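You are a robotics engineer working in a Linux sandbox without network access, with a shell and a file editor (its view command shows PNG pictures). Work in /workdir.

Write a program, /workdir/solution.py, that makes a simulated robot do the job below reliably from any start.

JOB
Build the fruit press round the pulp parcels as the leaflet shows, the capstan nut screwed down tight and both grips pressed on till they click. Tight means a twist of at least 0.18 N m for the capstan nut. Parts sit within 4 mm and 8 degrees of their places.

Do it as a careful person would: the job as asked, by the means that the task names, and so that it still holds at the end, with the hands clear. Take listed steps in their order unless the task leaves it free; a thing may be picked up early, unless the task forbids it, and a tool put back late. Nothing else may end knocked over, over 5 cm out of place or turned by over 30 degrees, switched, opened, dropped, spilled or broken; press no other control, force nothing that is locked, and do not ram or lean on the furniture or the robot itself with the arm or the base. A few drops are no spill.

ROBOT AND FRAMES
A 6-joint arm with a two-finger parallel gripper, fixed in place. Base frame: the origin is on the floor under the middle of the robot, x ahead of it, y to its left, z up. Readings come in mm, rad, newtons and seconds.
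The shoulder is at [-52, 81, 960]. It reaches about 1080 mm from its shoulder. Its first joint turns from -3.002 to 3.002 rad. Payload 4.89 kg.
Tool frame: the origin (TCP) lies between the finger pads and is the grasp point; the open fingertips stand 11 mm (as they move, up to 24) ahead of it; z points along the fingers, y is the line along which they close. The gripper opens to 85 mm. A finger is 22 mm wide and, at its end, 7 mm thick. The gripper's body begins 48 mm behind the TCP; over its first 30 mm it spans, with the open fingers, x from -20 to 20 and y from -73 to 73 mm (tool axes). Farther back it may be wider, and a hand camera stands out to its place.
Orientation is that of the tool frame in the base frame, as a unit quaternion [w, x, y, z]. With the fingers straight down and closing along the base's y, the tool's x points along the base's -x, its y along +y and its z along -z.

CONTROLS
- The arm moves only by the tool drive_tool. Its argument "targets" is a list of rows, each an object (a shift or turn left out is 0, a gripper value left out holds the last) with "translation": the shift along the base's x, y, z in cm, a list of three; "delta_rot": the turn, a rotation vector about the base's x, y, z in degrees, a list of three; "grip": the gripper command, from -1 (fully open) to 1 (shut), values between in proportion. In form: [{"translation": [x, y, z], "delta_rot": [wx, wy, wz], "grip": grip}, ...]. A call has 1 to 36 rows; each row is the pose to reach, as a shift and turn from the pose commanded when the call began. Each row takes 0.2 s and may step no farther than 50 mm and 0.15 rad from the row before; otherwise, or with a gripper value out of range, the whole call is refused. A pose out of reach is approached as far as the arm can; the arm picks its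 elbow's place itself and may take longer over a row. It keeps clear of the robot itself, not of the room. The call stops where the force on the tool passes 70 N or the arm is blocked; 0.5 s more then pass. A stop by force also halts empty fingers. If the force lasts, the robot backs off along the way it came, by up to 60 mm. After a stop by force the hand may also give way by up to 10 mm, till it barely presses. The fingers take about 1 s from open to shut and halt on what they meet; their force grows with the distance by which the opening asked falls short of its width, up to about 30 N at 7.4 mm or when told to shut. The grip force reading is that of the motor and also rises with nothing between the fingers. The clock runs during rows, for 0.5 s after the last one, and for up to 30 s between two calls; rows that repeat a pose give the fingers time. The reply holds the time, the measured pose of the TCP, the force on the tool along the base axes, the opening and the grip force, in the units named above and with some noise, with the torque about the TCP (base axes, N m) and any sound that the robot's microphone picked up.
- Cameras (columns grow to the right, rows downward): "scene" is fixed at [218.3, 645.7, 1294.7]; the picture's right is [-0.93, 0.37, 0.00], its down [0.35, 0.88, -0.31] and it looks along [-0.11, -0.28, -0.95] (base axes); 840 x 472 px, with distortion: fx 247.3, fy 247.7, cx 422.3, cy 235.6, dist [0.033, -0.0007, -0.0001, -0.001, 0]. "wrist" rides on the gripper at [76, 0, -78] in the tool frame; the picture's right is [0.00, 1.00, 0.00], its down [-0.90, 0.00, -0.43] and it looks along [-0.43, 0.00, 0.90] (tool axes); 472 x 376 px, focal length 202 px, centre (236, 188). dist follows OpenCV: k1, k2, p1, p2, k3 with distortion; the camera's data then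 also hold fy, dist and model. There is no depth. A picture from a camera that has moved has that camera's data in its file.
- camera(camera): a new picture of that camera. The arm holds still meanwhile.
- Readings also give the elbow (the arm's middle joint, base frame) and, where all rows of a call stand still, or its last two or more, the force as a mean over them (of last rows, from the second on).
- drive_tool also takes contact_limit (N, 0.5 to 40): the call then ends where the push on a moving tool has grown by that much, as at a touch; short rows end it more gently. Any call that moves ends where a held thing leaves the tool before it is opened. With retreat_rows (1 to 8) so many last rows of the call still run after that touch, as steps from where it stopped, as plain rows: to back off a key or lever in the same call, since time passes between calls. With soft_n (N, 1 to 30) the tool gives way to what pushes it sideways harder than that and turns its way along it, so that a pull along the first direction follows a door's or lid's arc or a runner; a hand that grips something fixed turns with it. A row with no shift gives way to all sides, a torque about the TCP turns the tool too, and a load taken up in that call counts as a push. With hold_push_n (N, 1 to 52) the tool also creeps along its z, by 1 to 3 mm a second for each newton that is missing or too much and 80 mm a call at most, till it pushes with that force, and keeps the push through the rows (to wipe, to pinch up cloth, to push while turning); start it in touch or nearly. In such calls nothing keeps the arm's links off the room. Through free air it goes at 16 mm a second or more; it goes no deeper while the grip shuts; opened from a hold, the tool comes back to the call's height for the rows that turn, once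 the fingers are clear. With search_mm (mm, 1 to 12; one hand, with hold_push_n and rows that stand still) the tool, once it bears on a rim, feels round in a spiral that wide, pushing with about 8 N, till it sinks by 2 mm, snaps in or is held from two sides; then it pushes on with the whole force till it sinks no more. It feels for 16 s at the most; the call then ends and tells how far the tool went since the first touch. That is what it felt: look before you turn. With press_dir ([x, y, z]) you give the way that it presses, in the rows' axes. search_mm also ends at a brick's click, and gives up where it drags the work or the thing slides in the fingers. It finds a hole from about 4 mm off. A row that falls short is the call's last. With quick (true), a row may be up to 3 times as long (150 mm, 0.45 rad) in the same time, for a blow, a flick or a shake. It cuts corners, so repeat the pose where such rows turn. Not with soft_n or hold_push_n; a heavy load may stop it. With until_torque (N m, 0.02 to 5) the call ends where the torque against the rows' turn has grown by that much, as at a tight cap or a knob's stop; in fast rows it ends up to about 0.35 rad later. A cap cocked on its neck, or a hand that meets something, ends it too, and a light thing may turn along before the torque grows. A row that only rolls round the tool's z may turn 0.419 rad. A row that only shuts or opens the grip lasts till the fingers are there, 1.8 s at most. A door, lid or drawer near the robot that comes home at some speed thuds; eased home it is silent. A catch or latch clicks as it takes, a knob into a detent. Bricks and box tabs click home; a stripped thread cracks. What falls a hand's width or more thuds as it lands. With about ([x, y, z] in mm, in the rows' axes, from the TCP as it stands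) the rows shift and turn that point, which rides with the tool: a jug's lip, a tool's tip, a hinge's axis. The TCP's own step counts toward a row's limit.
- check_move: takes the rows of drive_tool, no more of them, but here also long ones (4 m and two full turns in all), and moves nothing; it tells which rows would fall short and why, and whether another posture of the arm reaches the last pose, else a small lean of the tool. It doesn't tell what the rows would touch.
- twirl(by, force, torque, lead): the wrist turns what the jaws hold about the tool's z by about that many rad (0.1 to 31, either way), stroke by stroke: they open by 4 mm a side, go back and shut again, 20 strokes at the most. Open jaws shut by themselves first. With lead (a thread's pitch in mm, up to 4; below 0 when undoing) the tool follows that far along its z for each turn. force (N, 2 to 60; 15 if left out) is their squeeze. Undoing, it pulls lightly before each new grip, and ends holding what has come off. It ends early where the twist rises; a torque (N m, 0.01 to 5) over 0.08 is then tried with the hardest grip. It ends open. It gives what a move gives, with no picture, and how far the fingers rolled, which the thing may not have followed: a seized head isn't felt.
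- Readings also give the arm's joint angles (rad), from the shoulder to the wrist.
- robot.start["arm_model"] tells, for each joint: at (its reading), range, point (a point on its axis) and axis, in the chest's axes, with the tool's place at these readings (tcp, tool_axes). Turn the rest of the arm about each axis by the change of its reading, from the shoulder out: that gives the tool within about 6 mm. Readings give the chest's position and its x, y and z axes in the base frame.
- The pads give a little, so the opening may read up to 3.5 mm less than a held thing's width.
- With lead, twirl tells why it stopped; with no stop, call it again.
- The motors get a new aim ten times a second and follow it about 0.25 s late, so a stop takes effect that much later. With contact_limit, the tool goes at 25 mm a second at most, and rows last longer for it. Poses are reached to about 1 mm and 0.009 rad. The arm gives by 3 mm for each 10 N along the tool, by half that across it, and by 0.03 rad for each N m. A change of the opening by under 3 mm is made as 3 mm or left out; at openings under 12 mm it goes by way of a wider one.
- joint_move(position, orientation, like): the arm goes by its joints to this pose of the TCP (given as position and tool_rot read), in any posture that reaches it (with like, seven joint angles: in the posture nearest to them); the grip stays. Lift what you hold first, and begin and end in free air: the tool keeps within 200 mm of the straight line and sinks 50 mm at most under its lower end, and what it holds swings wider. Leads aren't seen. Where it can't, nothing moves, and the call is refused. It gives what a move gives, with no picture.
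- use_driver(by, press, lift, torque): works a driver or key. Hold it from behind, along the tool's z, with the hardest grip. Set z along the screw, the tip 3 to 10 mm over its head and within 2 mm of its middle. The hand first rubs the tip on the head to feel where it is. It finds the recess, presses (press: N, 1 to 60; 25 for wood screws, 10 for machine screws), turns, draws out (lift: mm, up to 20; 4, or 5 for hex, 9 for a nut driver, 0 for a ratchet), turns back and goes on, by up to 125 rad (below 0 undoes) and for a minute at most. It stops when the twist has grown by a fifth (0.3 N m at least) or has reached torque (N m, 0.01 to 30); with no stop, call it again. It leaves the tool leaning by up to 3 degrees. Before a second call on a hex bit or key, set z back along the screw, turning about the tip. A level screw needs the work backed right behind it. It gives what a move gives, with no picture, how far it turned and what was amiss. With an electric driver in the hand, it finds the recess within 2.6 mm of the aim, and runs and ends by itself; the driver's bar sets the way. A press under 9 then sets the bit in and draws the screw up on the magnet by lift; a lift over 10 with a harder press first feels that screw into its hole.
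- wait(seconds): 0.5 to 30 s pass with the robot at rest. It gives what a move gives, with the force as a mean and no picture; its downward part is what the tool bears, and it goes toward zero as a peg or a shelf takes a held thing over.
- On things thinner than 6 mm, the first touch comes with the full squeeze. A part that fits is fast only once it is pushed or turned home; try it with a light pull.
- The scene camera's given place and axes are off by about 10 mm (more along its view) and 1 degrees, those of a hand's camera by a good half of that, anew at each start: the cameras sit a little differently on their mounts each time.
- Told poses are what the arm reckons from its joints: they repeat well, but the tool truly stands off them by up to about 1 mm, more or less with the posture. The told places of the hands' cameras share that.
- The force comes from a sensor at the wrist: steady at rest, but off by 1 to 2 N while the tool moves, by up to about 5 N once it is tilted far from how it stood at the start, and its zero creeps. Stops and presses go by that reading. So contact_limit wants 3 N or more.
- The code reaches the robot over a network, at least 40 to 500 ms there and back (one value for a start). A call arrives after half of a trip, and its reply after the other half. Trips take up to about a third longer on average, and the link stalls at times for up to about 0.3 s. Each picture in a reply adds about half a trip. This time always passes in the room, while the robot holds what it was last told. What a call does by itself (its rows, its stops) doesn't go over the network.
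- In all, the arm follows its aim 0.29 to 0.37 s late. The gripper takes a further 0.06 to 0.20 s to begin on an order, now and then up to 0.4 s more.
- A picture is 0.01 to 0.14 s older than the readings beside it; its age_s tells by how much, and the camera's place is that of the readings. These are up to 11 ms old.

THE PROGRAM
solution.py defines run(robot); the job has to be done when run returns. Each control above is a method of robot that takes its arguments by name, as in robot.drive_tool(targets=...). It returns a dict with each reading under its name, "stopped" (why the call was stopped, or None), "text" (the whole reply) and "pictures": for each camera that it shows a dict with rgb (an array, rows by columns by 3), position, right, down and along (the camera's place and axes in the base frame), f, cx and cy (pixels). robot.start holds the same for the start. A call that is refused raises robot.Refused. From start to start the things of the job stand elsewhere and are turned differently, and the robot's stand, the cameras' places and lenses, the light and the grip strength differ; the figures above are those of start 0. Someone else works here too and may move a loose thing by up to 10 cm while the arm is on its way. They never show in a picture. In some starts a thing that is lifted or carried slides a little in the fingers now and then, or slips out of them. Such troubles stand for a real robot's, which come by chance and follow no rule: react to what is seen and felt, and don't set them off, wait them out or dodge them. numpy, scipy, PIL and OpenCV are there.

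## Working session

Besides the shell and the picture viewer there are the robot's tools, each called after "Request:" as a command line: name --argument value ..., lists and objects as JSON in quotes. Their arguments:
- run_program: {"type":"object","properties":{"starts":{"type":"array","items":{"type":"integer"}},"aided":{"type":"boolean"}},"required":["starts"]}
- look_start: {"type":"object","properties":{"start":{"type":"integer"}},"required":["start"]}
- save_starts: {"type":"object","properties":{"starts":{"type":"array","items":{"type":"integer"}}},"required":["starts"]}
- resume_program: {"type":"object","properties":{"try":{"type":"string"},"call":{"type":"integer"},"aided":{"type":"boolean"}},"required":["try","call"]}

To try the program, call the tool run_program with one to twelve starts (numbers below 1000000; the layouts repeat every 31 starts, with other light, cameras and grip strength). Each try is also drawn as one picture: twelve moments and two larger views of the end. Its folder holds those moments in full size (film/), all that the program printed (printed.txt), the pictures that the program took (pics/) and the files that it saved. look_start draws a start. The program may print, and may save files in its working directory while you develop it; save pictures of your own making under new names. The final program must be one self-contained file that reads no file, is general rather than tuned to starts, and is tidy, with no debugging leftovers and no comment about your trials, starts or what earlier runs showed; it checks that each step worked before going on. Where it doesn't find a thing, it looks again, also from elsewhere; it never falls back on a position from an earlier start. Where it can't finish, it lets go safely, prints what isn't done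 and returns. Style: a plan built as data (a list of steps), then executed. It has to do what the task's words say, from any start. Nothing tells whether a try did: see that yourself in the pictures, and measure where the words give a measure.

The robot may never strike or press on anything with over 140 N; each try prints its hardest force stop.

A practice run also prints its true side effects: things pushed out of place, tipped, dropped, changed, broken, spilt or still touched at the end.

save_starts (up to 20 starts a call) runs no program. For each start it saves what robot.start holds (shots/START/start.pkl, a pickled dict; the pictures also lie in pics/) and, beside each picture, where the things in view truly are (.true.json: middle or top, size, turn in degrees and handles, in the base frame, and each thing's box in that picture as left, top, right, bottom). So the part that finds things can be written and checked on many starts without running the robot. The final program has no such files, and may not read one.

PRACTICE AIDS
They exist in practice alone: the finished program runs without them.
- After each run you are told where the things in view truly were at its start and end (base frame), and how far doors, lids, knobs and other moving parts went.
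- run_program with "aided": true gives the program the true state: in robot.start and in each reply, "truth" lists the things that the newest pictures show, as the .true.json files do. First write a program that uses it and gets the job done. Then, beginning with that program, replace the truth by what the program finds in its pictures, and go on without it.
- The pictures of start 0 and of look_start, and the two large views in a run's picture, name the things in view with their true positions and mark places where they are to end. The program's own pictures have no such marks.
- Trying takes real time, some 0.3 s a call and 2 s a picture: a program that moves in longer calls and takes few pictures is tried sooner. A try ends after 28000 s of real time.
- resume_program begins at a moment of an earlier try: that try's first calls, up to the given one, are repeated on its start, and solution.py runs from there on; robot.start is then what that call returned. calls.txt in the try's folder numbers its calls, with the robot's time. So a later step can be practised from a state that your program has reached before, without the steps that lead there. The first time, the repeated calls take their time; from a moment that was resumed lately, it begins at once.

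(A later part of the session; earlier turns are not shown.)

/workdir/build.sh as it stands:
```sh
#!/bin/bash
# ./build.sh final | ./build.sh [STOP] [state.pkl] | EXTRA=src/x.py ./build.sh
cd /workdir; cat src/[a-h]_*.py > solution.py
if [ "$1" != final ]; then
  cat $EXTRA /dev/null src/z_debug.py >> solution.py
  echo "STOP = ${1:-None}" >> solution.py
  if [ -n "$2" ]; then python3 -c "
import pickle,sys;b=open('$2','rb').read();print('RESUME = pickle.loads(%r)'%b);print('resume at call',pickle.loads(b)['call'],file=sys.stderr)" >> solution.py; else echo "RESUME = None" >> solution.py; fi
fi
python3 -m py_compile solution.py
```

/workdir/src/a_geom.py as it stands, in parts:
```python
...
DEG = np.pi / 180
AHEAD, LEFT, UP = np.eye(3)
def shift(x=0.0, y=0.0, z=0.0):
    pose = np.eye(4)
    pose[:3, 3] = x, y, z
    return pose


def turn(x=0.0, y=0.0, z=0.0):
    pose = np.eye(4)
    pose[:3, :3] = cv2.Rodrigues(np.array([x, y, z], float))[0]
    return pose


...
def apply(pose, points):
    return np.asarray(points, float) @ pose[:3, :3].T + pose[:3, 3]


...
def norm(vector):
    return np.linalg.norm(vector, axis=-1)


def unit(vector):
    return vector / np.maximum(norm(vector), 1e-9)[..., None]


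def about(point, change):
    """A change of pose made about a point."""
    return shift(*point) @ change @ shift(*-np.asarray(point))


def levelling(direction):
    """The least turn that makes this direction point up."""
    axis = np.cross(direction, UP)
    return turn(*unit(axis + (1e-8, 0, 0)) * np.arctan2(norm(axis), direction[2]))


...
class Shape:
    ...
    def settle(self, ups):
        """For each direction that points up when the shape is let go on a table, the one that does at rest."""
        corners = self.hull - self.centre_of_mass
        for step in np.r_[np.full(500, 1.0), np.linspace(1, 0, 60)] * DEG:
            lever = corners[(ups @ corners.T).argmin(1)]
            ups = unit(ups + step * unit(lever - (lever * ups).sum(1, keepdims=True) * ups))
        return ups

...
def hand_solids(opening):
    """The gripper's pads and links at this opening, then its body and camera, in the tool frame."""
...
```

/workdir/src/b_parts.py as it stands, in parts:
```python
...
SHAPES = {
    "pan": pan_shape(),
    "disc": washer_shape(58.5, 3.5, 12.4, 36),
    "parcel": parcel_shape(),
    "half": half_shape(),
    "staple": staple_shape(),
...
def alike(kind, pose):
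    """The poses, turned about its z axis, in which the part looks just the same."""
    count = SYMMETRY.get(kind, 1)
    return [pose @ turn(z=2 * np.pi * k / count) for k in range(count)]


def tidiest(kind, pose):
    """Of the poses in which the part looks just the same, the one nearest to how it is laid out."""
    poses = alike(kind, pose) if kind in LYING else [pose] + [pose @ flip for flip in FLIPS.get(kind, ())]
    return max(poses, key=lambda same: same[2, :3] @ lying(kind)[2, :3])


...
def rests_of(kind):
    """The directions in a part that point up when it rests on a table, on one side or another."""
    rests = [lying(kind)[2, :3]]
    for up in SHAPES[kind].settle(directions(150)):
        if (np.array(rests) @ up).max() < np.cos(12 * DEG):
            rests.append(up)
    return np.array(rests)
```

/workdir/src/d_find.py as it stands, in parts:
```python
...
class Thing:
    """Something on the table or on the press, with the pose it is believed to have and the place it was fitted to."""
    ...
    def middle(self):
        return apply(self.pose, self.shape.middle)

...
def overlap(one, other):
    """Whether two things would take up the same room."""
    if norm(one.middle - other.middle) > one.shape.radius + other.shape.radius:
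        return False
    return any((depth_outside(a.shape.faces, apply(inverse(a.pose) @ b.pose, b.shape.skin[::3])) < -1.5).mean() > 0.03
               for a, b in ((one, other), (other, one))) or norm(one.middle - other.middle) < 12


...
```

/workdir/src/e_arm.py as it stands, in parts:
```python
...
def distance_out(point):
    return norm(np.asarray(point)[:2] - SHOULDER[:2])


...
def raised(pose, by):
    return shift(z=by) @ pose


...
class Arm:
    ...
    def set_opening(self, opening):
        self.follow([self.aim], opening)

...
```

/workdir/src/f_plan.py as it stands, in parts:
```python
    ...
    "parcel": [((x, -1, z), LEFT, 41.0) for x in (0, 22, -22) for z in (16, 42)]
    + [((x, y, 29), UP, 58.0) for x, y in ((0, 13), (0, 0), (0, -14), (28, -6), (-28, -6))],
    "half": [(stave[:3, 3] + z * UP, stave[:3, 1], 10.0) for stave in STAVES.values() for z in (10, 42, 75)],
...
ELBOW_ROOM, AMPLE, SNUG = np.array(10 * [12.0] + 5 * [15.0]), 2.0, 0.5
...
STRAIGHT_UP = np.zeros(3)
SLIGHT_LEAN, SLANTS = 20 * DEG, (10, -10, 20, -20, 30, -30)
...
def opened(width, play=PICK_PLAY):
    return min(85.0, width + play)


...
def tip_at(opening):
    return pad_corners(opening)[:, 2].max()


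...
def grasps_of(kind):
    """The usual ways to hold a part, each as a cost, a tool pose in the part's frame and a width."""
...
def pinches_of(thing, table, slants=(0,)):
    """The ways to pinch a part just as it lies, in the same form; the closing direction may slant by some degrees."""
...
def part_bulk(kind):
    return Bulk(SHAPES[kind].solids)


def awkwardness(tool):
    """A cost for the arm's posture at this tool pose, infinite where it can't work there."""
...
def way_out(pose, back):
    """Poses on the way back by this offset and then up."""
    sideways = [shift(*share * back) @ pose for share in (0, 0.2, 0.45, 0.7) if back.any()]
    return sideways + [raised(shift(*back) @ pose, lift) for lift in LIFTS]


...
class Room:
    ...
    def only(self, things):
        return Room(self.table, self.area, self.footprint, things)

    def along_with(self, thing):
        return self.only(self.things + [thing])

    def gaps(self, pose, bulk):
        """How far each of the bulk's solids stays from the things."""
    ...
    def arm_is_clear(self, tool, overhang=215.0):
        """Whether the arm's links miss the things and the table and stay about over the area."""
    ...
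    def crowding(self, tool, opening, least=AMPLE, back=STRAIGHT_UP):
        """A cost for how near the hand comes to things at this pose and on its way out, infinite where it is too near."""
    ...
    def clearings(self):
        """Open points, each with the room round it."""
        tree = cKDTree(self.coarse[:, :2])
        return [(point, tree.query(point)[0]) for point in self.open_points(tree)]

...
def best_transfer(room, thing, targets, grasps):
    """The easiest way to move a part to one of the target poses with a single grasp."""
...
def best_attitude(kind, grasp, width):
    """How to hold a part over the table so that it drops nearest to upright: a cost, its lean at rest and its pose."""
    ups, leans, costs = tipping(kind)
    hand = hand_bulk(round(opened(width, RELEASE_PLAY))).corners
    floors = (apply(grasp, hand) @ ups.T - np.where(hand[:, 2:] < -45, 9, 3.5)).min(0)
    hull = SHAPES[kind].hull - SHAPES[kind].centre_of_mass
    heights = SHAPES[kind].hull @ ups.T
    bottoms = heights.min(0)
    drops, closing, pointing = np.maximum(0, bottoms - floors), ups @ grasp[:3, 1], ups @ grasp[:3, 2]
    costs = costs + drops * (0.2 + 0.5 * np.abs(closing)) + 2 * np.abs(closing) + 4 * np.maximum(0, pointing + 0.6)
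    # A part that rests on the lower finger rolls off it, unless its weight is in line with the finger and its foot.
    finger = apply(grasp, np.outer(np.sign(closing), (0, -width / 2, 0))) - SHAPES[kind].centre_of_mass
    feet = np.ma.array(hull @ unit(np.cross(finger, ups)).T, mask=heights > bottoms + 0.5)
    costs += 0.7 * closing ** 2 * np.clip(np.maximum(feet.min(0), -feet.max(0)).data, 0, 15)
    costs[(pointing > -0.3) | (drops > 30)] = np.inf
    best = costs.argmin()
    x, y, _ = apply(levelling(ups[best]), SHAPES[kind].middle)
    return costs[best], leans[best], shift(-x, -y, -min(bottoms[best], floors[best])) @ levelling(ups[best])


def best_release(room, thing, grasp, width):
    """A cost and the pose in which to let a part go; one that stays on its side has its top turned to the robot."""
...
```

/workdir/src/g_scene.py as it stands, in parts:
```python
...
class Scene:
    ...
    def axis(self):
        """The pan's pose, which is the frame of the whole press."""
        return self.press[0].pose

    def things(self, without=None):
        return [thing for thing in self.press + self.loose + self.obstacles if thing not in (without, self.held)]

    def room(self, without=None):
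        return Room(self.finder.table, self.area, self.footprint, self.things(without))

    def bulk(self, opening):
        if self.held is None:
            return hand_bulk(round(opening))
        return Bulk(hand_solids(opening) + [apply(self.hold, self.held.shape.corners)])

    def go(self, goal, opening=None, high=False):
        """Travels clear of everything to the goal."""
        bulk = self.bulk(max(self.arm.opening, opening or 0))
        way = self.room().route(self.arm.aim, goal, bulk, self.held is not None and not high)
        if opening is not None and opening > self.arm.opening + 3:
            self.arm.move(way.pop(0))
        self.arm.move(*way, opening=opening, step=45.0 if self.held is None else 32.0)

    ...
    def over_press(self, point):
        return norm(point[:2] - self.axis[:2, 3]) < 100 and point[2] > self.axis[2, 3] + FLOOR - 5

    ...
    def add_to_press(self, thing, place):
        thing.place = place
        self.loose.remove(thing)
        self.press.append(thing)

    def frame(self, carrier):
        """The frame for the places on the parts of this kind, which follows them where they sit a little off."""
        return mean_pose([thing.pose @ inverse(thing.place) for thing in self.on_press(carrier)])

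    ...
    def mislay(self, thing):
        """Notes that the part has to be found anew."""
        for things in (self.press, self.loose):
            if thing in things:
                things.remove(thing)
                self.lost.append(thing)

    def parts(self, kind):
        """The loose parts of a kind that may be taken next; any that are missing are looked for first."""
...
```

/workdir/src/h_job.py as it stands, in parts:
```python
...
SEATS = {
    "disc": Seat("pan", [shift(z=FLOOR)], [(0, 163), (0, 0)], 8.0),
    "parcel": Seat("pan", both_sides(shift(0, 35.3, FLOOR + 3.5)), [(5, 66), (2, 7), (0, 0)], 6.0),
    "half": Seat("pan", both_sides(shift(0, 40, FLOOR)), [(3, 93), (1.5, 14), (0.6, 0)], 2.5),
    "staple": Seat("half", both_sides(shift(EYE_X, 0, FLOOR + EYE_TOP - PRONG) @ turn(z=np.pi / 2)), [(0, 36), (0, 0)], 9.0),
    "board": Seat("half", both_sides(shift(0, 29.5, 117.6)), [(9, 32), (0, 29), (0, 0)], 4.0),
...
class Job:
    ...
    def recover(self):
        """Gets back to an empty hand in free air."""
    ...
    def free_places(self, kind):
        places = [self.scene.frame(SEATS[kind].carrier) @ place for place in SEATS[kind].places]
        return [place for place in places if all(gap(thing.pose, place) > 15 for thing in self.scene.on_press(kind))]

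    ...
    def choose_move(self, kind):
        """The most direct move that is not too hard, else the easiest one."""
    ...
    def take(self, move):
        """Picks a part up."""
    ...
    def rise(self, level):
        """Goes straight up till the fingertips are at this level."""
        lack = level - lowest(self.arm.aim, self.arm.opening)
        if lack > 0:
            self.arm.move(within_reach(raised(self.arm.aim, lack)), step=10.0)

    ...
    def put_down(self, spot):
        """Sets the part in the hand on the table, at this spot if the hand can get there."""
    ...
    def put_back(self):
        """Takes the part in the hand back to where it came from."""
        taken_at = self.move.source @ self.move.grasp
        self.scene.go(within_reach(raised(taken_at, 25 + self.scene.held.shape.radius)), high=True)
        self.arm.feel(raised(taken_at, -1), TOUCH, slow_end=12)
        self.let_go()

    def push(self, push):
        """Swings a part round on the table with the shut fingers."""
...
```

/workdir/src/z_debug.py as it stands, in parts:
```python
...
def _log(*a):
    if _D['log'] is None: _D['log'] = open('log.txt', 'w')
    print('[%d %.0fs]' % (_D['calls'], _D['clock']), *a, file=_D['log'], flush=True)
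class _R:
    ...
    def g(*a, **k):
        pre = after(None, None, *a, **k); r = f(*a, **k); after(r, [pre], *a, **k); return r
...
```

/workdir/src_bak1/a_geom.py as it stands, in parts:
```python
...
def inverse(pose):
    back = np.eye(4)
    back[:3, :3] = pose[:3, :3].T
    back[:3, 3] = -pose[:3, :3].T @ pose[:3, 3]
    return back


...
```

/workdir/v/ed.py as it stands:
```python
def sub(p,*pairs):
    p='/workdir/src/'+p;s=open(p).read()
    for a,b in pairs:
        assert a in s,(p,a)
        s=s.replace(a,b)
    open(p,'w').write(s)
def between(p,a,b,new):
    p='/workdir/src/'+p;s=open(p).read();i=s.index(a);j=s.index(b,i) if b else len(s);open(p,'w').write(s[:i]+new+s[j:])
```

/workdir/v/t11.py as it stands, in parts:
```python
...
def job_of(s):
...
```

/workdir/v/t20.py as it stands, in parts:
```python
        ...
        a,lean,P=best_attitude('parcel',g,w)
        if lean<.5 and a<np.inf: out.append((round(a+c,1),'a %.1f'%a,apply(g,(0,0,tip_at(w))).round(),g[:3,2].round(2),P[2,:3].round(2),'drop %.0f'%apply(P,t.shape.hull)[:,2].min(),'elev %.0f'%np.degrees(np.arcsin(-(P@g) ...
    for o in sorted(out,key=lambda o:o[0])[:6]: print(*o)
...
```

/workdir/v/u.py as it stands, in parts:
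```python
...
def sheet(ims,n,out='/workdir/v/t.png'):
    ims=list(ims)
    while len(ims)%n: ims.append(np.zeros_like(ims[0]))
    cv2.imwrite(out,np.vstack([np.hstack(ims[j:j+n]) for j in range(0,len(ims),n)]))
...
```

```bash
cd /workdir && cat > src/x9.py <<'EOF'

# practice only: topples parts and stands them up again
_RNG = np.random.default_rng(int(time.time() * 1000) if "time" in dir() else None)
def _topple(job, thing, lean, low):
    scene, arm = job.scene, job.arm; room = scene.room(thing)
    move = best_transfer(room, thing, None, [g for g in grasps_of(thing.kind) if g[1][2, 2] < -.85])
    if not move.thing: return False
    job.take(move); grasp = inverse(scene.hold); bulk = scene.bulk(85)
    for k in range(3000):
        point = room.clearings[_RNG.integers(3)][0]
        tip = turn(x=-lean * DEG) if thing.kind == "parcel" else turn(z=_RNG.uniform(0, 6.3)) @ turn(x=lean * DEG)
        pose = shift(*point, 0) @ turn(z=_RNG.uniform(0, 6.3)) @ tip @ shift(*-thing.shape.middle)
        pose = raised(pose, room.table + low - apply(pose @ grasp, bulk.corners)[:, 2].min())
        if awkwardness(pose @ grasp) < 3.5 and room.crowding(pose @ grasp, 85, back=-60 * (pose @ grasp)[:3, 2]) < np.inf and room.gaps(pose, part_bulk(thing.kind)).min() > 10: break
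    else:
        job.put_back(); return False
    scene.go(pose @ grasp); arm.set_opening(85.0); thing.pose = pose; scene.held = None
    arm.move(arm.aim @ shift(z=-60)); job.rise(room.table + 120); scene.mislay(thing); job.part = job.move = None
    return True
def _drill(job, kind, count, lean, low):
    scene = job.scene; job.failed = []; moves = 0
    thing = min((t for t in scene.loose if t.kind == kind), key=lambda t: abs(distance_out(t.middle) - 650))
    twins = [t for t in scene.loose if t.kind == kind and t is not thing]
    for t in twins: scene.loose.remove(t); scene.obstacles.append(t)
    for n in range(count):
        try:
            thing = scene.parts(kind)[0]; job.part = job.move = None
            if thing.lean < SLIGHT_LEAN and thing.bottom < scene.finder.table + 3:
                _log("DRILL", kind, "stands after", moves); moves = 0; job.failed = []
                if n > count - 2 or not _topple(job, thing, lean, low): break
                continue
            move = job.choose_move(kind); moves += 1
            if isinstance(move, Push): job.push(move); continue
            _log("DRILL", kind, "up", thing.pose[2, :3].round(2).tolist(), "tip", apply(move.grasp, (0, 0, tip_at(move.width))).round(), "pointing", move.grasp[:3, 2].round(2).tolist(), "to up", move.target[2, :3].round(2).tolist(), "drop %.0f" % (Thing(move.thing.kind, move.target).bottom - scene.finder.table))
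            job.take(move); job.put_down(move.target); job.failed.append(move.grasp)
        except Setback: job.recover()
        except Trouble: break
    for t in twins: scene.obstacles.remove(t); scene.loose.append(t)
PLAN = PLAN[:1] + [("drill", _drill, *a) for a in DRILLS]
EOF
echo 'DRILLS = [("parcel", 16, 55, 5)]' > src/xd.py; EXTRA="src/xd.py src/x9.py" ./build.sh; sed -i "s/'DROP\\\\|/'DRILL\\\\|DROP\\\\|/" v/tr; head -3 v/tr
```

```text
#!/bin/bash
# troubles of a run: v/tr TAG [from] [count]
grep -h 'DRILL\|DROP\|!!!\|move \|left the tool\|fallen\|leant\|search_mm\|sits_right.*False' /workdir/runs/*$1/log.txt | grep -v 'Setback the arm was stopped: \(test\|stopped in row .*left the\)' | sed 's/back \[0. 0. 0.\] //; s/ cpu [0-9.]*$//; s/ [0-9]*s\]/]/; s/drive_tool.*left the tool.*/SLIP/; s/  */ /g; s/\. / /g; s/\.\]/]/g' | awk -F'[][]' -v a=${2:-0} '$2+0>=a' | head -${3:-45} | cut -c1-170
```

Request:
run_program --starts '[1,2,6,13]' --aided true

```text
start 1: the program ran to its end; ended at 734 s after 333 calls; force stops 0; side effects: none; picture: runs/033_start1/film.png
truly, at the start (base frame, mm): fruit press pan middle [763.0, 103.0, 846.0], turned -96.0 degrees; drain disc middle [618.0, 305.0, 758.0], turned -95.0 degrees; pulp parcel middle [752.0, 285.0, 769.0], turned -102.0 degrees; basket half middle [557.0, 485.0, 782.0], turned -100.0 degrees; locking staple middle [555.0, -313.0, 769.0], turned -94.0 degrees; pressing board middle [551.0, -74.0, 757.0], turned -100.0 degrees; pressing block middle [654.0, -319.0, 752.0], turned 9.0 degrees; pulp parcel middle [861.0, 372.0, 769.0], turned -63.0 degrees; basket half middle [744.0, 602.0, 782.0], turned -57.0 degrees; locking staple middle [553.0, -352.0, 769.0], turned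 -94.0 degrees; pressing board middle [675.0, -143.0, 757.0], turned 100.0 degrees; pressing block middle [775.0, -92.0, 752.0], turned 157.0 degrees; pressure plate middle [876.0, -249.0, 749.0], turned 13.0 degrees; capstan nut middle [811.0, -396.0, 754.0], turned -154.0 degrees; wooden grip middle [615.0, -468.0, 752.0], turned 85.0 degrees; wooden grip middle [542.0, 145.0, 752.0], turned 114.0 degrees
truly, at the end (base frame, mm): fruit press pan middle [763.0, 103.0, 846.0], turned -96.0 degrees; drain disc middle [618.0, 305.0, 758.0], turned -95.0 degrees; pulp parcel middle [692.0, 426.0, 769.0], turned -177.0 degrees; basket half middle [557.0, 485.0, 782.0], turned -100.0 degrees; locking staple middle [555.0, -313.0, 769.0], turned -94.0 degrees; pressing board middle [551.0, -74.0, 757.0], turned -100.0 degrees; pressing block middle [654.0, -319.0, 752.0], turned 9.0 degrees; pulp parcel middle [861.0, 372.0, 769.0], turned -63.0 degrees; basket half middle [744.0, 602.0, 782.0], turned -57.0 degrees; locking staple middle [553.0, -352.0, 769.0], turned -94.0 degrees; pressing board middle [675.0, -143.0, 757.0], turned 100.0 degrees; pressing block middle [775.0, -92.0, 752.0], turned 157.0 degrees; pressure plate middle [876.0, -249.0, 749.0], turned 13.0 degrees; capstan nut middle [811.0, -396.0, 754.0], turned -154.0 degrees; wooden grip middle [615.0, -468.0, 752.0], turned 85.0 degrees; wooden grip middle [542.0, 145.0, 752.0], turned 114.0 degrees
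The press is built.

start 2: the program ran to its end; ended at 833 s after 360 calls; force stops 0; side effects: none; picture: runs/033_start2/film.png
truly, at the start (base frame, mm): fruit press pan middle [701.0, 162.0, 846.0], turned -103.0 degrees; drain disc middle [642.0, 400.0, 758.0], turned -77.0 degrees; pulp parcel middle [882.0, 635.0, 769.0], turned 3.0 degrees; basket half middle [678.0, 612.0, 782.0], turned 76.0 degrees; locking staple middle [602.0, -268.0, 769.0], turned -123.0 degrees; pressing board middle [601.0, -51.0, 757.0], turned -58.0 degrees; pressing block middle [639.0, -176.0, 752.0], turned 97.0 degrees; pulp parcel middle [867.0, 376.0, 769.0], turned -177.0 degrees; basket half middle [818.0, 454.0, 782.0], turned 3.0 degrees; locking staple middle [580.0, -301.0, 769.0], turned -123.0 degrees; pressing board middle [711.0, -44.0, 757.0], turned -80.0 degrees; pressing block middle [849.0, -81.0, 752.0], turned -177.0 degrees; pressure plate middle [968.0, -177.0, 749.0], turned -114.0 degrees; capstan nut middle [892.0, -302.0, 754.0], turned 8.0 degrees; wooden grip middle [840.0, -221.0, 752.0], turned 69.0 degrees; wooden grip middle [892.0, 22.0, 752.0], turned -108.0 degrees
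truly, at the end (base frame, mm): fruit press pan middle [701.0, 162.0, 846.0], turned -103.0 degrees; drain disc middle [642.0, 400.0, 758.0], turned -77.0 degrees; pulp parcel middle [882.0, 635.0, 769.0], turned 3.0 degrees; basket half middle [678.0, 612.0, 782.0], turned 76.0 degrees; locking staple middle [602.0, -268.0, 769.0], turned -123.0 degrees; pressing board middle [601.0, -51.0, 757.0], turned -58.0 degrees; pressing block middle [639.0, -176.0, 752.0], turned 97.0 degrees; pulp parcel middle [740.0, -241.0, 769.0], turned -20.0 degrees; basket half middle [818.0, 454.0, 782.0], turned 3.0 degrees; locking staple middle [580.0, -301.0, 769.0], turned -123.0 degrees; pressing board middle [711.0, -44.0, 757.0], turned -80.0 degrees; pressing block middle [849.0, -81.0, 752.0], turned -177.0 degrees; pressure plate middle [968.0, -177.0, 749.0], turned -114.0 degrees; capstan nut middle [892.0, -302.0, 754.0], turned 8.0 degrees; wooden grip middle [840.0, -221.0, 752.0], turned 69.0 degrees; wooden grip middle [892.0, 22.0, 752.0], turned -108.0 degrees
The press is built.

start 6: the program ran to its end; ended at 986 s after 356 calls; force stops 0; side effects: none; picture: runs/033_start6/film.png
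truly, at the start (base frame, mm): fruit press pan middle [641.0, -373.0, 846.0], turned -141.0 degrees; drain disc middle [667.0, -118.0, 758.0], turned -130.0 degrees; pulp parcel middle [748.0, -220.0, 769.0], turned -139.0 degrees; basket half middle [887.0, 87.0, 782.0], turned -117.0 degrees; locking staple middle [277.0, -552.0, 769.0], turned -133.0 degrees; pressing board middle [396.0, -396.0, 757.0], turned -135.0 degrees; pressing block middle [382.0, -611.0, 752.0], turned -133.0 degrees; pulp parcel middle [891.0, -239.0, 769.0], turned -139.0 degrees; basket half middle [1010.0, -91.0, 782.0], turned 95.0 degrees; locking staple middle [250.0, -582.0, 769.0], turned -133.0 degrees; pressing board middle [509.0, -557.0, 757.0], turned -158.0 degrees; pressing block middle [565.0, -644.0, 752.0], turned 158.0 degrees; pressure plate middle [514.0, -760.0, 749.0], turned 160.0 degrees; capstan nut middle [172.0, -636.0, 754.0], turned -54.0 degrees; wooden grip middle [545.0, -224.0, 752.0], turned 166.0 degrees; wooden grip middle [359.0, -497.0, 752.0], turned 179.0 degrees
truly, at the end (base frame, mm): fruit press pan middle [641.0, -373.0, 846.0], turned -141.0 degrees; drain disc middle [667.0, -118.0, 758.0], turned -130.0 degrees; pulp parcel middle [802.0, -151.0, 769.0], turned -42.0 degrees; basket half middle [887.0, 87.0, 782.0], turned -117.0 degrees; locking staple middle [277.0, -552.0, 769.0], turned -133.0 degrees; pressing board middle [396.0, -396.0, 757.0], turned -135.0 degrees; pressing block middle [382.0, -611.0, 752.0], turned -133.0 degrees; pulp parcel middle [891.0, -239.0, 769.0], turned -139.0 degrees; basket half middle [1010.0, -91.0, 782.0], turned 95.0 degrees; locking staple middle [250.0, -582.0, 769.0], turned -133.0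 degrees; pressing board middle [509.0, -557.0, 757.0], turned -158.0 degrees; pressing block middle [565.0, -644.0, 752.0], turned 158.0 degrees; pressure plate middle [514.0, -760.0, 749.0], turned 160.0 degrees; capstan nut middle [172.0, -636.0, 754.0], turned -54.0 degrees; wooden grip middle [359.0, -497.0, 752.0], turned 179.0 degrees; leaflet middle [842.0, -611.0, 873.0], turned -135.0 degrees
The press is built.

start 13: the program ran to its end; ended at 733 s after 339 calls; force stops 0; side effects: none; picture: runs/033_start13/film.png
truly, at the start (base frame, mm): fruit press pan middle [697.0, 81.0, 846.0], turned 97.0 degrees; drain disc middle [562.0, 291.0, 758.0], turned -8.0 degrees; pulp parcel middle [493.0, 128.0, 769.0], turned 77.0 degrees; basket half middle [535.0, 514.0, 782.0], turned 140.0 degrees; locking staple middle [492.0, -269.0, 769.0], turned -76.0 degrees; pressing board middle [494.0, -160.0, 757.0], turned 167.0 degrees; pressing block middle [763.0, -164.0, 752.0], turned 56.0 degrees; pulp parcel middle [730.0, 281.0, 769.0], turned 45.0 degrees; basket half middle [794.0, 498.0, 782.0], turned 27.0 degrees; locking staple middle [501.0, -307.0, 769.0], turned -76.0 degrees; pressing board middle [862.0, -328.0, 757.0], turned -167.0 degrees; pressing block middle [499.0, 11.0, 752.0], turned -159.0 degrees; pressure plate middle [602.0, -529.0, 749.0], turned -40.0 degrees; capstan nut middle [591.0, -233.0, 754.0], turned -92.0 degrees; wooden grip middle [631.0, -115.0, 752.0], turned 173.0 degrees; wooden grip middle [677.0, -272.0, 752.0], turned 34.0 degrees
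truly, at the end (base frame, mm): fruit press pan middle [697.0, 81.0, 846.0], turned 97.0 degrees; drain disc middle [562.0, 291.0, 758.0], turned -8.0 degrees; pulp parcel middle [493.0, 128.0, 769.0], turned 77.0 degrees; basket half middle [535.0, 514.0, 782.0], turned 140.0 degrees; locking staple middle [492.0, -269.0, 769.0], turned -76.0 degrees; pressing board middle [494.0, -160.0, 757.0], turned 167.0 degrees; pressing block middle [763.0, -164.0, 752.0], turned 56.0 degrees; pulp parcel middle [681.0, -378.0, 760.0], turned 99.0 degrees; basket half middle [794.0, 498.0, 782.0], turned 27.0 degrees; locking staple middle [501.0, -307.0, 769.0], turned -76.0 degrees; pressing board middle [862.0, -328.0, 757.0], turned -167.0 degrees; pressing block middle [499.0, 11.0, 752.0], turned -159.0 degrees; pressure plate middle [602.0, -529.0, 749.0], turned -40.0 degrees; capstan nut middle [591.0, -233.0, 754.0], turned -92.0 degrees; wooden grip middle [631.0, -115.0, 752.0], turned 173.0 degrees; wooden grip middle [677.0, -272.0, 752.0], turned 34.0 degrees
The press is built.
```

```bash
cd /workdir && for s in 1 2 6 13; do echo == $s; v/tr 033_start$s 0 200 | grep -v '] move \|fallen' | sed 's/DRILL parcel//; s/, / /g'; done
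```

```text
== 1
[37]  stands after 0
[54]  up [-0.26 -0.96 0.01] tip [28 3 29] pointing [-0.01 1.0 0.0] to up [0.2 -0.46 0.87] drop 0
[75]  up [-0.19 -0.98 0.09] tip [26 3 29] pointing [-0.27 0.96 0.0] to up [0.2 -0.46 0.87] drop -0
[96]  stands after 2
[98] !!!!! Setback the parcel was not where it had been
[106]  stands after 0
[123]  up [-0.25 -0.97 0.0] tip [-27 3 29] pointing [0.15 0.99 -0.0] to up [-0.2 -0.5 0.84] drop -0
[144]  up [0.25 -0.97 0.05] tip [-1 -5 29] pointing [-0.07 1.0 -0.0] to up [0.0 -0.54 -0.84] drop 0
[165]  stands after 2
[183]  up [-0.24 -0.97 0.06] tip [ 2 -5 29] pointing [0.22 0.97 -0.0] to up [-0.08 -0.5 0.86] drop 1
[204]  stands after 1
[221]  up [-0.26 -0.97 0.02] tip [ 2 -5 29] pointing [0.17 0.99 0.0] to up [-0.08 -0.5 0.86] drop 1
[242]  stands after 1
[259]  up [-0.26 -0.97 0.03] tip [28 3 29] pointing [0.0 1.0 0.0] to up [0.2 -0.46 0.87] drop 0
[280]  up [-0.2 -0.98 0.04] tip [26 3 29] pointing [-0.26 0.97 0.0] to up [0.2 -0.46 0.87] drop -0
[301]  stands after 2
[318]  up [0.25 -0.97 0.01] tip [-1 -5 29] pointing [-0.13 0.99 -0.0] to up [0.1 -0.52 0.85] drop 1
== 2
[45]  stands after 0
[62]  up [-0.25 -0.97 0.04] tip [-25 2 29] pointing [0.34 0.94 0.0] to up [-0.2 -0.5 0.84] drop -0
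[83]  up [-0.21 -0.98 0.0] tip [ 1 -5 29] pointing [0.12 0.99 0.0] to up [-0.08 -0.5 0.86] drop 1
[104]  stands after 2
[127]  up [-0.25 -0.97 0.01] tip [ 1 -5 29] pointing [0.16 0.99 -0.0] to up [-0.08 -0.5 0.86] drop 1
[148]  stands after 1
[165]  up [-0.25 -0.97 0.01] tip [ 1 -5 29] pointing [0.16 0.99 -0.0] to up [-0.08 -0.5 0.86] drop 1
[186]  stands after 1
[203]  up [-0.25 -0.97 0.03] tip [ 1 -5 29] pointing [0.16 0.99 0.0] to up [-0.08 -0.5 0.86] drop 1
[230]  stands after 1
[247]  up [-0.2 -0.98 0.0] tip [-25 2 29] pointing [0.38 0.92 0.0] to up [-0.2 -0.5 0.84] drop -0
[268]  up [-0.25 -0.97 0.08] tip [ 1 -5 29] pointing [0.15 0.99 -0.0] to up [-0.08 -0.5 0.86] drop 1
[290]  stands after 2
[307]  up [0.21 -0.98 0.0] tip [-2 -5 29] pointing [-0.19 0.98 -0.0] to up [0.1 -0.52 0.85] drop 0
[328]  stands after 1
[345]  up [0.24 -0.97 0.01] tip [-1 -5 29] pointing [-0.16 0.99 0.0] to up [0.1 -0.52 0.85] drop 0
== 6
[47]  stands after 0
[64]  up [-0.26 -0.96 0.02] tip [-21 -0 29] pointing [0.78 0.62 0.0] to up [-0.26 -0.35 0.9] drop -0
[85]  up [0.25 -0.97 0.01] tip [26 3 29] pointing [-0.26 0.97 0.0] to up [0.2 -0.46 0.87] drop -0
[106]  stands after 2
[124]  up [-0.22 -0.98 0.02] tip [-27 3 29] pointing [0.15 0.99 -0.0] to up [-0.2 -0.5 0.84] drop -0
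[145]  up [-0.27 -0.96 0.05] tip [-27 3 29] pointing [0.09 1.0 0.0] to up [-0.2 -0.5 0.84] drop -0
[166]  up [0.25 -0.97 0.02] tip [-1 -5 29] pointing [-0.14 0.99 -0.0] to up [0.1 -0.52 0.85] drop 0
[187]  stands after 3
[205]  up [-0.22 -0.98 0.0] tip [-25 2 29] pointing [0.33 0.94 0.0] to up [-0.2 -0.5 0.84] drop -0
[226]  up [-0.25 -0.97 0.01] tip [-22 1 29] pointing [0.67 0.74 0.0] to up [-0.26 -0.35 0.9] drop -0
[247]  stands after 2
[264]  up [-0.24 -0.97 0.01] tip [ 1 -5 29] pointing [0.1 1.0 0.0] to up [-0.08 -0.5 0.86] drop 1
[285]  stands after 1
[303]  up [-0.26 -0.96 0.03] tip [-22 0 29] pointing [0.72 0.7 -0.0] to up [-0.26 -0.35 0.9] drop -0
[324]  stands after 1
[341]  up [-0.26 -0.96 0.07] tip [ 2 -5 29] pointing [0.24 0.97 0.0] to up [-0.08 -0.5 0.86] drop 1
== 13
[37]  stands after 0
[54]  up [0.24 -0.97 0.0] tip [ 2 -5 29] pointing [0.21 0.98 -0.0] to up [-0.08 -0.5 0.86] drop 1
[75]  stands after 1
[92]  up [-0.19 -0.98 0.04] tip [-1 -5 29] pointing [-0.15 0.99 -0.0] to up [0.1 -0.52 0.85] drop 0
[113]  stands after 1
[130]  up [-0.21 -0.98 0.03] tip [-26 3 29] pointing [0.27 0.96 0.0] to up [-0.2 -0.5 0.84] drop -0
[151]  up [-0.25 -0.97 0.05] tip [-25 2 29] pointing [0.36 0.93 -0.0] to up [-0.2 -0.5 0.84] drop -0
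[172]  up [0.25 -0.97 0.04] tip [ 1 -5 29] pointing [0.14 0.99 0.0] to up [-0.08 -0.5 0.86] drop 1
[193]  stands after 3
[210]  up [0.25 -0.97 0.02] tip [25 2 29] pointing [-0.33 0.94 0.0] to up [0.2 -0.46 0.87] drop -0
[231]  stands after 1
[248]  up [-0.2 -0.98 0.02] tip [-24 2 29] pointing [0.39 0.92 0.0] to up [-0.2 -0.5 0.84] drop -0
[269]  up [-0.24 -0.97 0.05] tip [ 0 -5 29] pointing [0.02 1.0 -0.0] to up [0.0 -0.54 -0.84] drop 0
[290]  stands after 2
[298] SLIP
[307]  stands after 0
[324]  up [-0.21 -0.98 0.01] tip [-26 3 29] pointing [0.18 0.98 -0.0] to up [-0.2 -0.5 0.84] drop -0
```

```bash
cd /workdir/v && python3 - <<'EOF'
from ed import *
sub('f_plan.py',("""    + [((x, y, 29), UP, 58.0) for x, y in ((0, 13), (0, 0), (0, -14), (28, -6), (-28, -6))],""","""    + [((0, y, 29), UP, 58.0) for y in (13, 0, -14)],"""))
EOF
cat > t21.py <<'EOF'
from t11 import *
# Monte Carlo of the planner on fallen parts, ideal physics
ORDER=['disc','parcel','parcel','half','half','staple','staple','board','board','block','block','plate','nut','grip','grip']
def rest(kind,pose):
    S=SHAPES[kind];up=S.settle(pose[2,:3][None])[0];R=rests_of(kind);best=R[(R@up).argmax()]
    up=best if best@up>.99 else up
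    P=about(apply(pose,S.middle),levelling(pose[:3,:3]@up))@pose
    return tidiest(kind,raised(P,740-apply(P,S.hull)[:,2].min()))
def setup(seed,kind):
    rng=np.random.default_rng(seed);s=rng.integers(31);j=job_of(s);sc=j.scene
    idx=rng.choice([i for i,k in enumerate(ORDER) if k==kind])
    for k in ORDER[:idx]:
        ts=[t for t in sc.loose if t.kind==k];pl=sorted(j.free_places(k),key=lambda p:-distance_out(p[:3,3]))[0]
        t=ts[0] if ts else Thing(k,pl)
        if not ts: sc.loose.append(t)
        t.pose=pl@turn(z=rng.uniform(0,6)) if k=='nut' else pl;sc.add_to_press(t,np.eye(4) if k=='nut' else inverse(sc.frame(SEATS[k].carrier))@pl)
    ts=[t for t in sc.loose if t.kind==kind];t=ts[0] if ts else Thing(kind,shift(*sc.axis[:3,3]+(-200,0,0)))
    if not ts: sc.loose.append(t)
    for o in ts[1:]: sc.loose.remove(o);sc.obstacles.append(o)
    room=sc.room(t);src=t.middle-sc.axis[:3,3]
    while 1:
        a=np.arctan2(src[1],src[0])+rng.normal()*.6;r=90+abs(rng.normal())*110
        P=rest(kind,shift(*sc.axis[:2,3]+r*np.array([np.cos(a),np.sin(a)]),800)@turn(*Rotation.random(random_state=int(rng.integers(1e9))).as_rotvec())@shift(*-t.shape.middle))
        if room.gaps(P,part_bulk(kind)).min()>1 and not any(overlap(Thing(kind,P),o) for o in room.things): break
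    t.pose=P;return s,j,t
def trial(seed,kind):
    s,j,t=setup(seed,kind);sc=j.scene;t0=time.time();o='%s seed %d L%d up %s r%.0f R%.0f: '%(kind,seed,s,t.pose[2,:3].round(1),norm(t.middle[:2]-sc.axis[:2,3]),distance_out(t.middle));ok=False
    for k in range(8):
        try: m=j.choose_move(kind)
        except Trouble: o+='NOWAY';break
        if isinstance(m,Push): o+='push c%.0f|'%m.cost;m.thing.pose=m.target;continue
        if sc.over_press(m.target[:3,3]): ok=True;o+='in c%.0f'%m.cost;break
        m.thing.pose=rest(m.thing.kind,m.target);j.failed.append(m.grasp);o+='%s w%.0f c%.0f>%.0f|'%(m.thing.kind[:2] if m.thing is not t else '',m.width,m.cost,m.thing.lean/DEG)
    print('ok  ' if ok else 'FAIL',o,'%.0fs'%(time.time()-t0),flush=True)
if __name__=='__main__':
    a,b=map(int,sys.argv[1:3])
    for seed in range(a,b):
        for kind in sys.argv[3:]: trial(seed,kind)
EOF
export OMP_NUM_THREADS=1 OPENBLAS_NUM_THREADS=1; (timeout 560 python3 t21.py 0 14 staple parcel > mc1.txt 2>&1 & timeout 560 python3 t21.py 0 8 disc plate nut grip half board block > mc2.txt 2>&1; wait); sort -k2,2 -s mc1.txt mc2.txt | sed 's/  */ /g'
```

```text
ok block seed 0 L26 up [ 0. -0. 1.] r160 R790: in c7 0s
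ok block seed 1 L14 up [ 0. -0. 1.] r126 R872: in c7 0s
ok block seed 2 L25 up [ 0. -0. 1.] r135 R748: in c5 1s
ok block seed 3 L25 up [-0. 0. 1.] r136 R648: in c5 0s
ok block seed 4 L22 up [ 0. -0. 1.] r273 R730: in c6 1s
ok block seed 5 L20 up [-0. -0. 1.] r117 R712: in c6 1s
ok block seed 6 L13 up [-0. 0. 1.] r239 R500: in c5 0s
ok board seed 0 L26 up [-0. 0. 1.] r160 R648: in c8 1s
ok board seed 2 L25 up [ 0. 0.8 -0.6] r135 R661: push c27| w12 c15>0|in c9 22s
ok board seed 4 L22 up [ 0. 0.8 -0.6] r273 R630: w12 c15>0|in c10 1s
ok board seed 6 L13 up [-0.1 -1. -0. ] r371 R993: w35 c16>0|in c9 1s
ok disc seed 0 L26 up [ 0.4 0.4 -0.8] r160 R696: w4 c16>0|in c4 4s
ok disc seed 1 L14 up [-0. -0. 1.] r190 R950: in c8 0s
ok disc seed 2 L25 up [0. 0. 1.] r216 R569: in c4 1s
ok disc seed 3 L25 up [ 0. -0. 1.] r150 R639: in c5 1s
ok disc seed 4 L22 up [-0. 0. 1.] r273 R607: in c4 1s
ok disc seed 5 L20 up [ 0.4 -0.4 -0.8] r215 R559: w4 c17>0|in c4 4s
ok disc seed 6 L13 up [-0. -0.6 -0.8] r371 R262: w4 c18>0|in c4 2s
ok disc seed 7 L29 up [ 0.1 0.6 -0.8] r237 R621: w4 c21>0|in c4 4s
ok grip seed 0 L26 up [0.1 1. 0.1] r102 R617: w23 c14>0|in c2 13s
ok grip seed 1 L14 up [-0.1 1. 0.1] r233 R775: w41 c9>0|in c2 2s
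ok grip seed 2 L25 up [-0. 0. 1.] r359 R573: w23 c11>7| w41 c9>0|in c2 3s
ok grip seed 3 L25 up [0.1 1. 0.1] r152 R748: w41 c12>0|in c2 3s
ok grip seed 4 L22 up [-0. 0. 1.] r163 R901: w23 c11>7| w41 c9>7| w41 c9>0|in c2 4s
ok grip seed 5 L20 up [0.1 1. 0.1] r136 R711: w41 c12>0|in c2 2s
ok grip seed 6 L13 up [0.1 1. 0.1] r105 R523: w41 c11>7| w41 c9>0|in c2 5s
ok grip seed 7 L29 up [0.1 1. 0.1] r188 R686: w41 c9>0|in c2 2s
ok half seed 0 L26 up [-0.1 -1. 0. ] r194 R614: w10 c15>0|in c4 3s
ok half seed 1 L14 up [-0. -0. 1.] r232 R906: in c4 0s
ok half seed 2 L25 up [-0.1 -1. 0. ] r216 R576: w10 c16>0|in c3 3s
ok half seed 3 L25 up [ 0. -0. -1.] r188 R652: w10 c29>90| w10 c14>0|in c4 4s
ok half seed 4 L22 up [ 0. 1. -0.] r273 R845: w14 c22>0|in c3 9s
ok half seed 5 L20 up [-0.1 -1. 0. ] r176 R825: w10 c14>0|in c4 3s
ok half seed 6 L13 up [-0.1 -1. 0. ] r371 R488: w10 c15>0|in c4 2s
ok half seed 7 L29 up [-0.1 -1. 0. ] r199 R780: w10 c16>0|in c4 1s
ok nut seed 0 L26 up [0.1 1. 0. ] r149 R750: w28 c19>0|in c0 2s
ok nut seed 1 L14 up [0.1 1. 0. ] r126 R758: w28 c18>0|in c0 3s
ok nut seed 2 L25 up [0.1 1. 0. ] r135 R810: w28 c18>0|in c0 1s
ok nut seed 3 L25 up [ 0. 0. -1.] r136 R665: w22 c16>0|in c0 1s
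ok nut seed 4 L22 up [-0. 0. 1.] r273 R818: in c0 0s
ok nut seed 5 L20 up [ 0.1 -1. 0. ] r215 R819: w28 c18>0|in c0 1s
ok nut seed 6 L13 up [ 0.1 -1. 0. ] r371 R902: w28 c19>0|in c0 1s
ok nut seed 7 L29 up [ 0. 0. -1.] r120 R669: w22 c21>0|in c0 1s
ok parcel seed 0 L26 up [-0. 1. 0.] r160 R779: w58 c17>0|in c5 2s
ok parcel seed 1 L14 up [-0. 1. 0.] r126 R796: w58 c16>0|in c5 2s
ok parcel seed 2 L25 up [0. 0. 1.] r216 R635: in c5 1s
ok parcel seed 4 L22 up [-0. 1. 0.] r273 R938: w58 c23>0| w41 c8>0|in c5 3s
ok parcel seed 5 L20 up [-0.1 -1. 0. ] r176 R796: w58 c17>0|in c6 1s
ok parcel seed 6 L13 up [-0.1 -1. 0. ] r371 R478: w58 c17>0|in c5 2s
ok parcel seed 7 L29 up [-0.1 -1. 0. ] r120 R690: w58 c17>0|in c5 2s
ok parcel seed 8 L22 up [0. 0. 1.] r240 R926: w45 c14>0|in c5 3s
ok parcel seed 9 L13 up [-0. 0. 1.] r272 R735: in c5 1s
ok parcel seed 10 L24 up [ 0. -0. 1.] r176 R997: w41 c12>0|in c5 3s
ok parcel seed 11 L4 up [ 0. -0. 1.] r225 R488: in c5 1s
ok parcel seed 12 L18 up [-0. 1. 0.] r223 R645: w58 c16>0|in c5 2s
ok parcel seed 13 L27 up [0. 0. 1.] r195 R925: in c6 0s
ok plate seed 0 L26 up [ 0. -0. -1.] r194 R859: w80 c21>0|in c0 2s
ok plate seed 1 L14 up [ 0. -0. -1.] r126 R781: w80 c18>0|in c0 3s
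ok plate seed 2 L25 up [0. 0. 1.] r216 R1000: in c6 0s
ok plate seed 3 L25 up [ 0. -0. -1.] r456 R883: w80 c22>0|in c0 2s
ok plate seed 4 L22 up [ 0. -0. -1.] r271 R982: w80 c21>0|in c0 1s
ok plate seed 5 L20 up [ 0. -0. -1.] r215 R892: w80 c23>0|in c0 2s
ok plate seed 6 L13 up [ 0. -0. -1.] r371 R931: w80 c21>0|in c0 1s
ok plate seed 7 L29 up [ 0. -0. -1.] r120 R705: w80 c22>0|in c0 2s
ok staple seed 0 L26 up [ 0. -1. 0.] r130 R636: in c14 0s
ok staple seed 1 L14 up [0. 1. 0.] r126 R797: push c41| w35 c35>90|in c12 26s
ok staple seed 2 L25 up [0. 1. 0.] r135 R700: push c37| w35 c29>90|in c10 22s
ok staple seed 3 L25 up [ 0. -1. 0.] r136 R660: in c11 0s
ok staple seed 5 L20 up [ 0. -1. 0.] r117 R660: w35 c32>90| w35 c25>90| w35 c25>90| w35 c26>90| w35 c26>90| w35 c28>90|in c9 3s
ok staple seed 6 L13 up [ 0. -1. 0.] r371 R868: in c11 0s
ok staple seed 7 L29 up [ 0. -1. 0.] r120 R656: push c42|in c12 30s
ok staple seed 8 L22 up [ 0. -1. 0.] r240 R544: in c9 0s
ok staple seed 9 L13 up [0. 1. 0.] r140 R659: push c41| w35 c28>90|in c10 20s
ok staple seed 10 L24 up [ 0. -1. 0.] r176 R705: w35 c26>90|in c11 1s
ok staple seed 11 L4 up [0. 1. 0.] r148 R611: in c12 0s
ok staple seed 12 L18 up [0. 1. 0.] r223 R823: w35 c26>90|in c10 0s
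ok staple seed 13 L27 up [0. 1. 0.] r195 R596: in c9 0s
FAIL board seed 1 L14 up [ 0. 0.8 -0.6] r139 R882: push c45|NOWAY 61s
FAIL board seed 3 L25 up [ 0. 0.8 -0.6] r114 R682: push c48|push c50|push c48|push c50|push c48|push c50|push c48|push c50| 163s
FAIL board seed 5 L20 up [0. 0. 1.] r102 R792: push c52|push c61|push c68|NOWAY 204s
FAIL parcel seed 3 L25 up [-0.1 -1. 0. ] r136 R919: push c41|NOWAY 31s
FAIL staple seed 4 L22 up [0. 1. 0.] r273 R672: w35 c26>90| w35 c25>90| w35 c25>90| w35 c26>90| w35 c27>90| w35 c28>90| w35 c28>90| w35 c29>90| 3s
```

```bash
cd /workdir/v && cat > t22.py <<'EOF'
from t21 import *
def plot(j,t,tools=(),S=.9,size=420):
    im=np.full((size,size,3),255,'u1');c=(t.middle[:2]+j.scene.axis[:2,3])/2
    px=lambda p:np.c_[size/2-(p[:,1]-c[1])*S,size/2-(p[:,0]-c[0])*S].astype(int)
    for o in j.scene.things():
        for q,z in zip(px(apply(o.pose,o.shape.skin)),apply(o.pose,o.shape.skin)[:,2]):
            cv2.circle(im,tuple(q),0,(0,0,255) if o is t else (0,140,0) if z<790 else (170,170,170),-1)
    for T,op in tools:
        for s in hand_solids(op): cv2.polylines(im,[cv2.convexHull(px(apply(T,s)).astype('i4'))],True,(255,0,0))
    return im
if __name__=='__main__':
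    u.sheet([plot(*setup(int(a.split(':')[1]),a.split(':')[0])[1:]) for a in sys.argv[1:]],3)
EOF
python3 t22.py board:1 board:3 board:5 parcel:3 staple:4 staple:5
```

```text
(no output)
```

View /workdir/v/t.png

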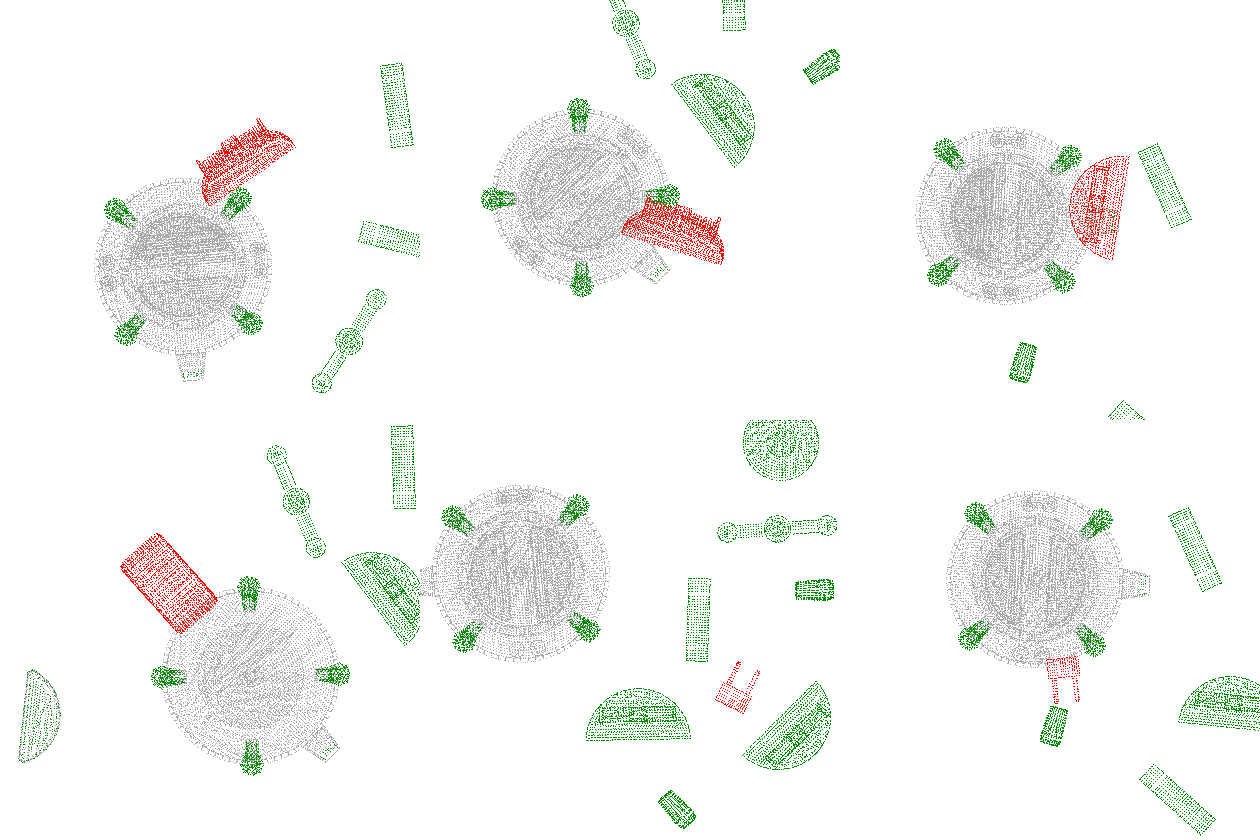

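```bash
cd /workdir/v && cat > t23.py <<'EOF'
from t21 import *
from collections import Counter
for a in sys.argv[1:]:
    kind,seed=a.split(':');s,j,t=setup(int(seed),kind);sc=j.scene;room=sc.room(t);crowded=room.along_with(t);C=Counter()
    for cost,g,w in pinches_of(t,740,(0,)+SLANTS):
        T=t.pose@g
        if best_attitude(kind,g,w)[0]==np.inf: C['att']+=1;continue
        for back in (STRAIGHT_UP,-45*T[:3,2],4*UP-90*unit(T[:3,2]*(1,1,0))):
            if not room.arm_is_clear(T): r='arm'
            elif room.only([t]).crowding(T,opened(w),1.5,back)==np.inf: r='self'
            elif room.only(sc.press+[t]).crowding(T,opened(w),1.5,back)==np.inf: r='press'
            elif crowded.crowding(T,opened(w),1.5,back)==np.inf: r='others'
            elif not all(room.gaps(p,part_bulk(kind)).min()>-4 for p in way_out(t.pose,back)): r='wayout'
            else: r='ok' if best_release(room,t,g,w)[1] is not None else 'release';C[r]+=1;break
            C[r]+=1
    print(a,C)
s,j,t=setup(4,'staple');room=j.scene.room(t)
for k in range(3):
    m=j.choose_move('staple');t.pose=rest('staple',m.target);print(t.middle.round(),t.pose[:3,2].round(1),j.scene.axis[:3,3].round())
    targets=[p for pl in j.free_places('staple') for p in alike('staple',pl)];print([p[:3,3].round() for p in targets]);crowded=room.along_with(t)
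    for cost,g,w in pinches_of(t,room.table):
        T=t.pose@g
        if g[2,2]<-.4: print('  ',g[:3,2].round(2),'camx',g[:3,0].round(1),'awk %.1f'%awkwardness(T),'crowd %.1f'%crowded.crowding(T,opened(w),1.5),['%.1f/%.1f'%(awkwardness(p@g),room.crowding(p@g,opened(w,8),SNUG)) for p in targets])
EOF
OMP_NUM_THREADS=1 python3 t23.py board:1 board:3 board:5 parcel:3
```

```text
board:1 Counter()
board:3 Counter({'self': 66, 'press': 4, 'wayout': 2})
board:5 Counter({'self': 609, 'arm': 180, 'press': 99})
parcel:3 Counter({'arm': 228, 'self': 35, 'press': 31, 'wayout': 12})
[690. 257. 744.] [-1.  -0.2  0. ] [828.  47. 740.]
[array([745.,  40., 847.]), array([745.,  40., 847.])]
   [ 0.   -0.77 -0.64] camx [-0.  -0.6  0.8] awk 0.1 crowd 1.0 ['inf/inf', 'inf/2.3']
   [ 0.   -0.77 -0.64] camx [-0.  -0.6  0.8] awk 0.1 crowd 1.0 ['inf/inf', 'inf/4.3']
   [ 0.   -0.91 -0.42] camx [-0.  -0.4  0.9] awk 0.1 crowd 1.0 ['inf/inf', 'inf/4.3']
[699. 372. 744.] [-0.9 -0.5  0. ] [828.  47. 740.]
[array([745.,  40., 847.]), array([745.,  40., 847.])]
   [ 0.   -0.71 -0.71] camx [-0.  -0.7  0.7] awk 0.0 crowd 1.0 ['inf/inf', 'inf/1.9']
   [ 0.   -0.87 -0.5 ] camx [-0.  -0.5  0.9] awk 0.0 crowd 1.0 ['inf/inf', 'inf/4.3']
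[690. 257. 744.] [-0.9 -0.5  0. ] [828.  47. 740.]
[array([745.,  40., 847.]), array([745.,  40., 847.])]
   [ 0.   -0.71 -0.71] camx [-0.  -0.7  0.7] awk 0.1 crowd 1.0 ['inf/inf', 'inf/1.9']
   [ 0.   -0.87 -0.5 ] camx [-0.  -0.5  0.9] awk 0.1 crowd 1.0 ['inf/inf', 'inf/4.3']
```

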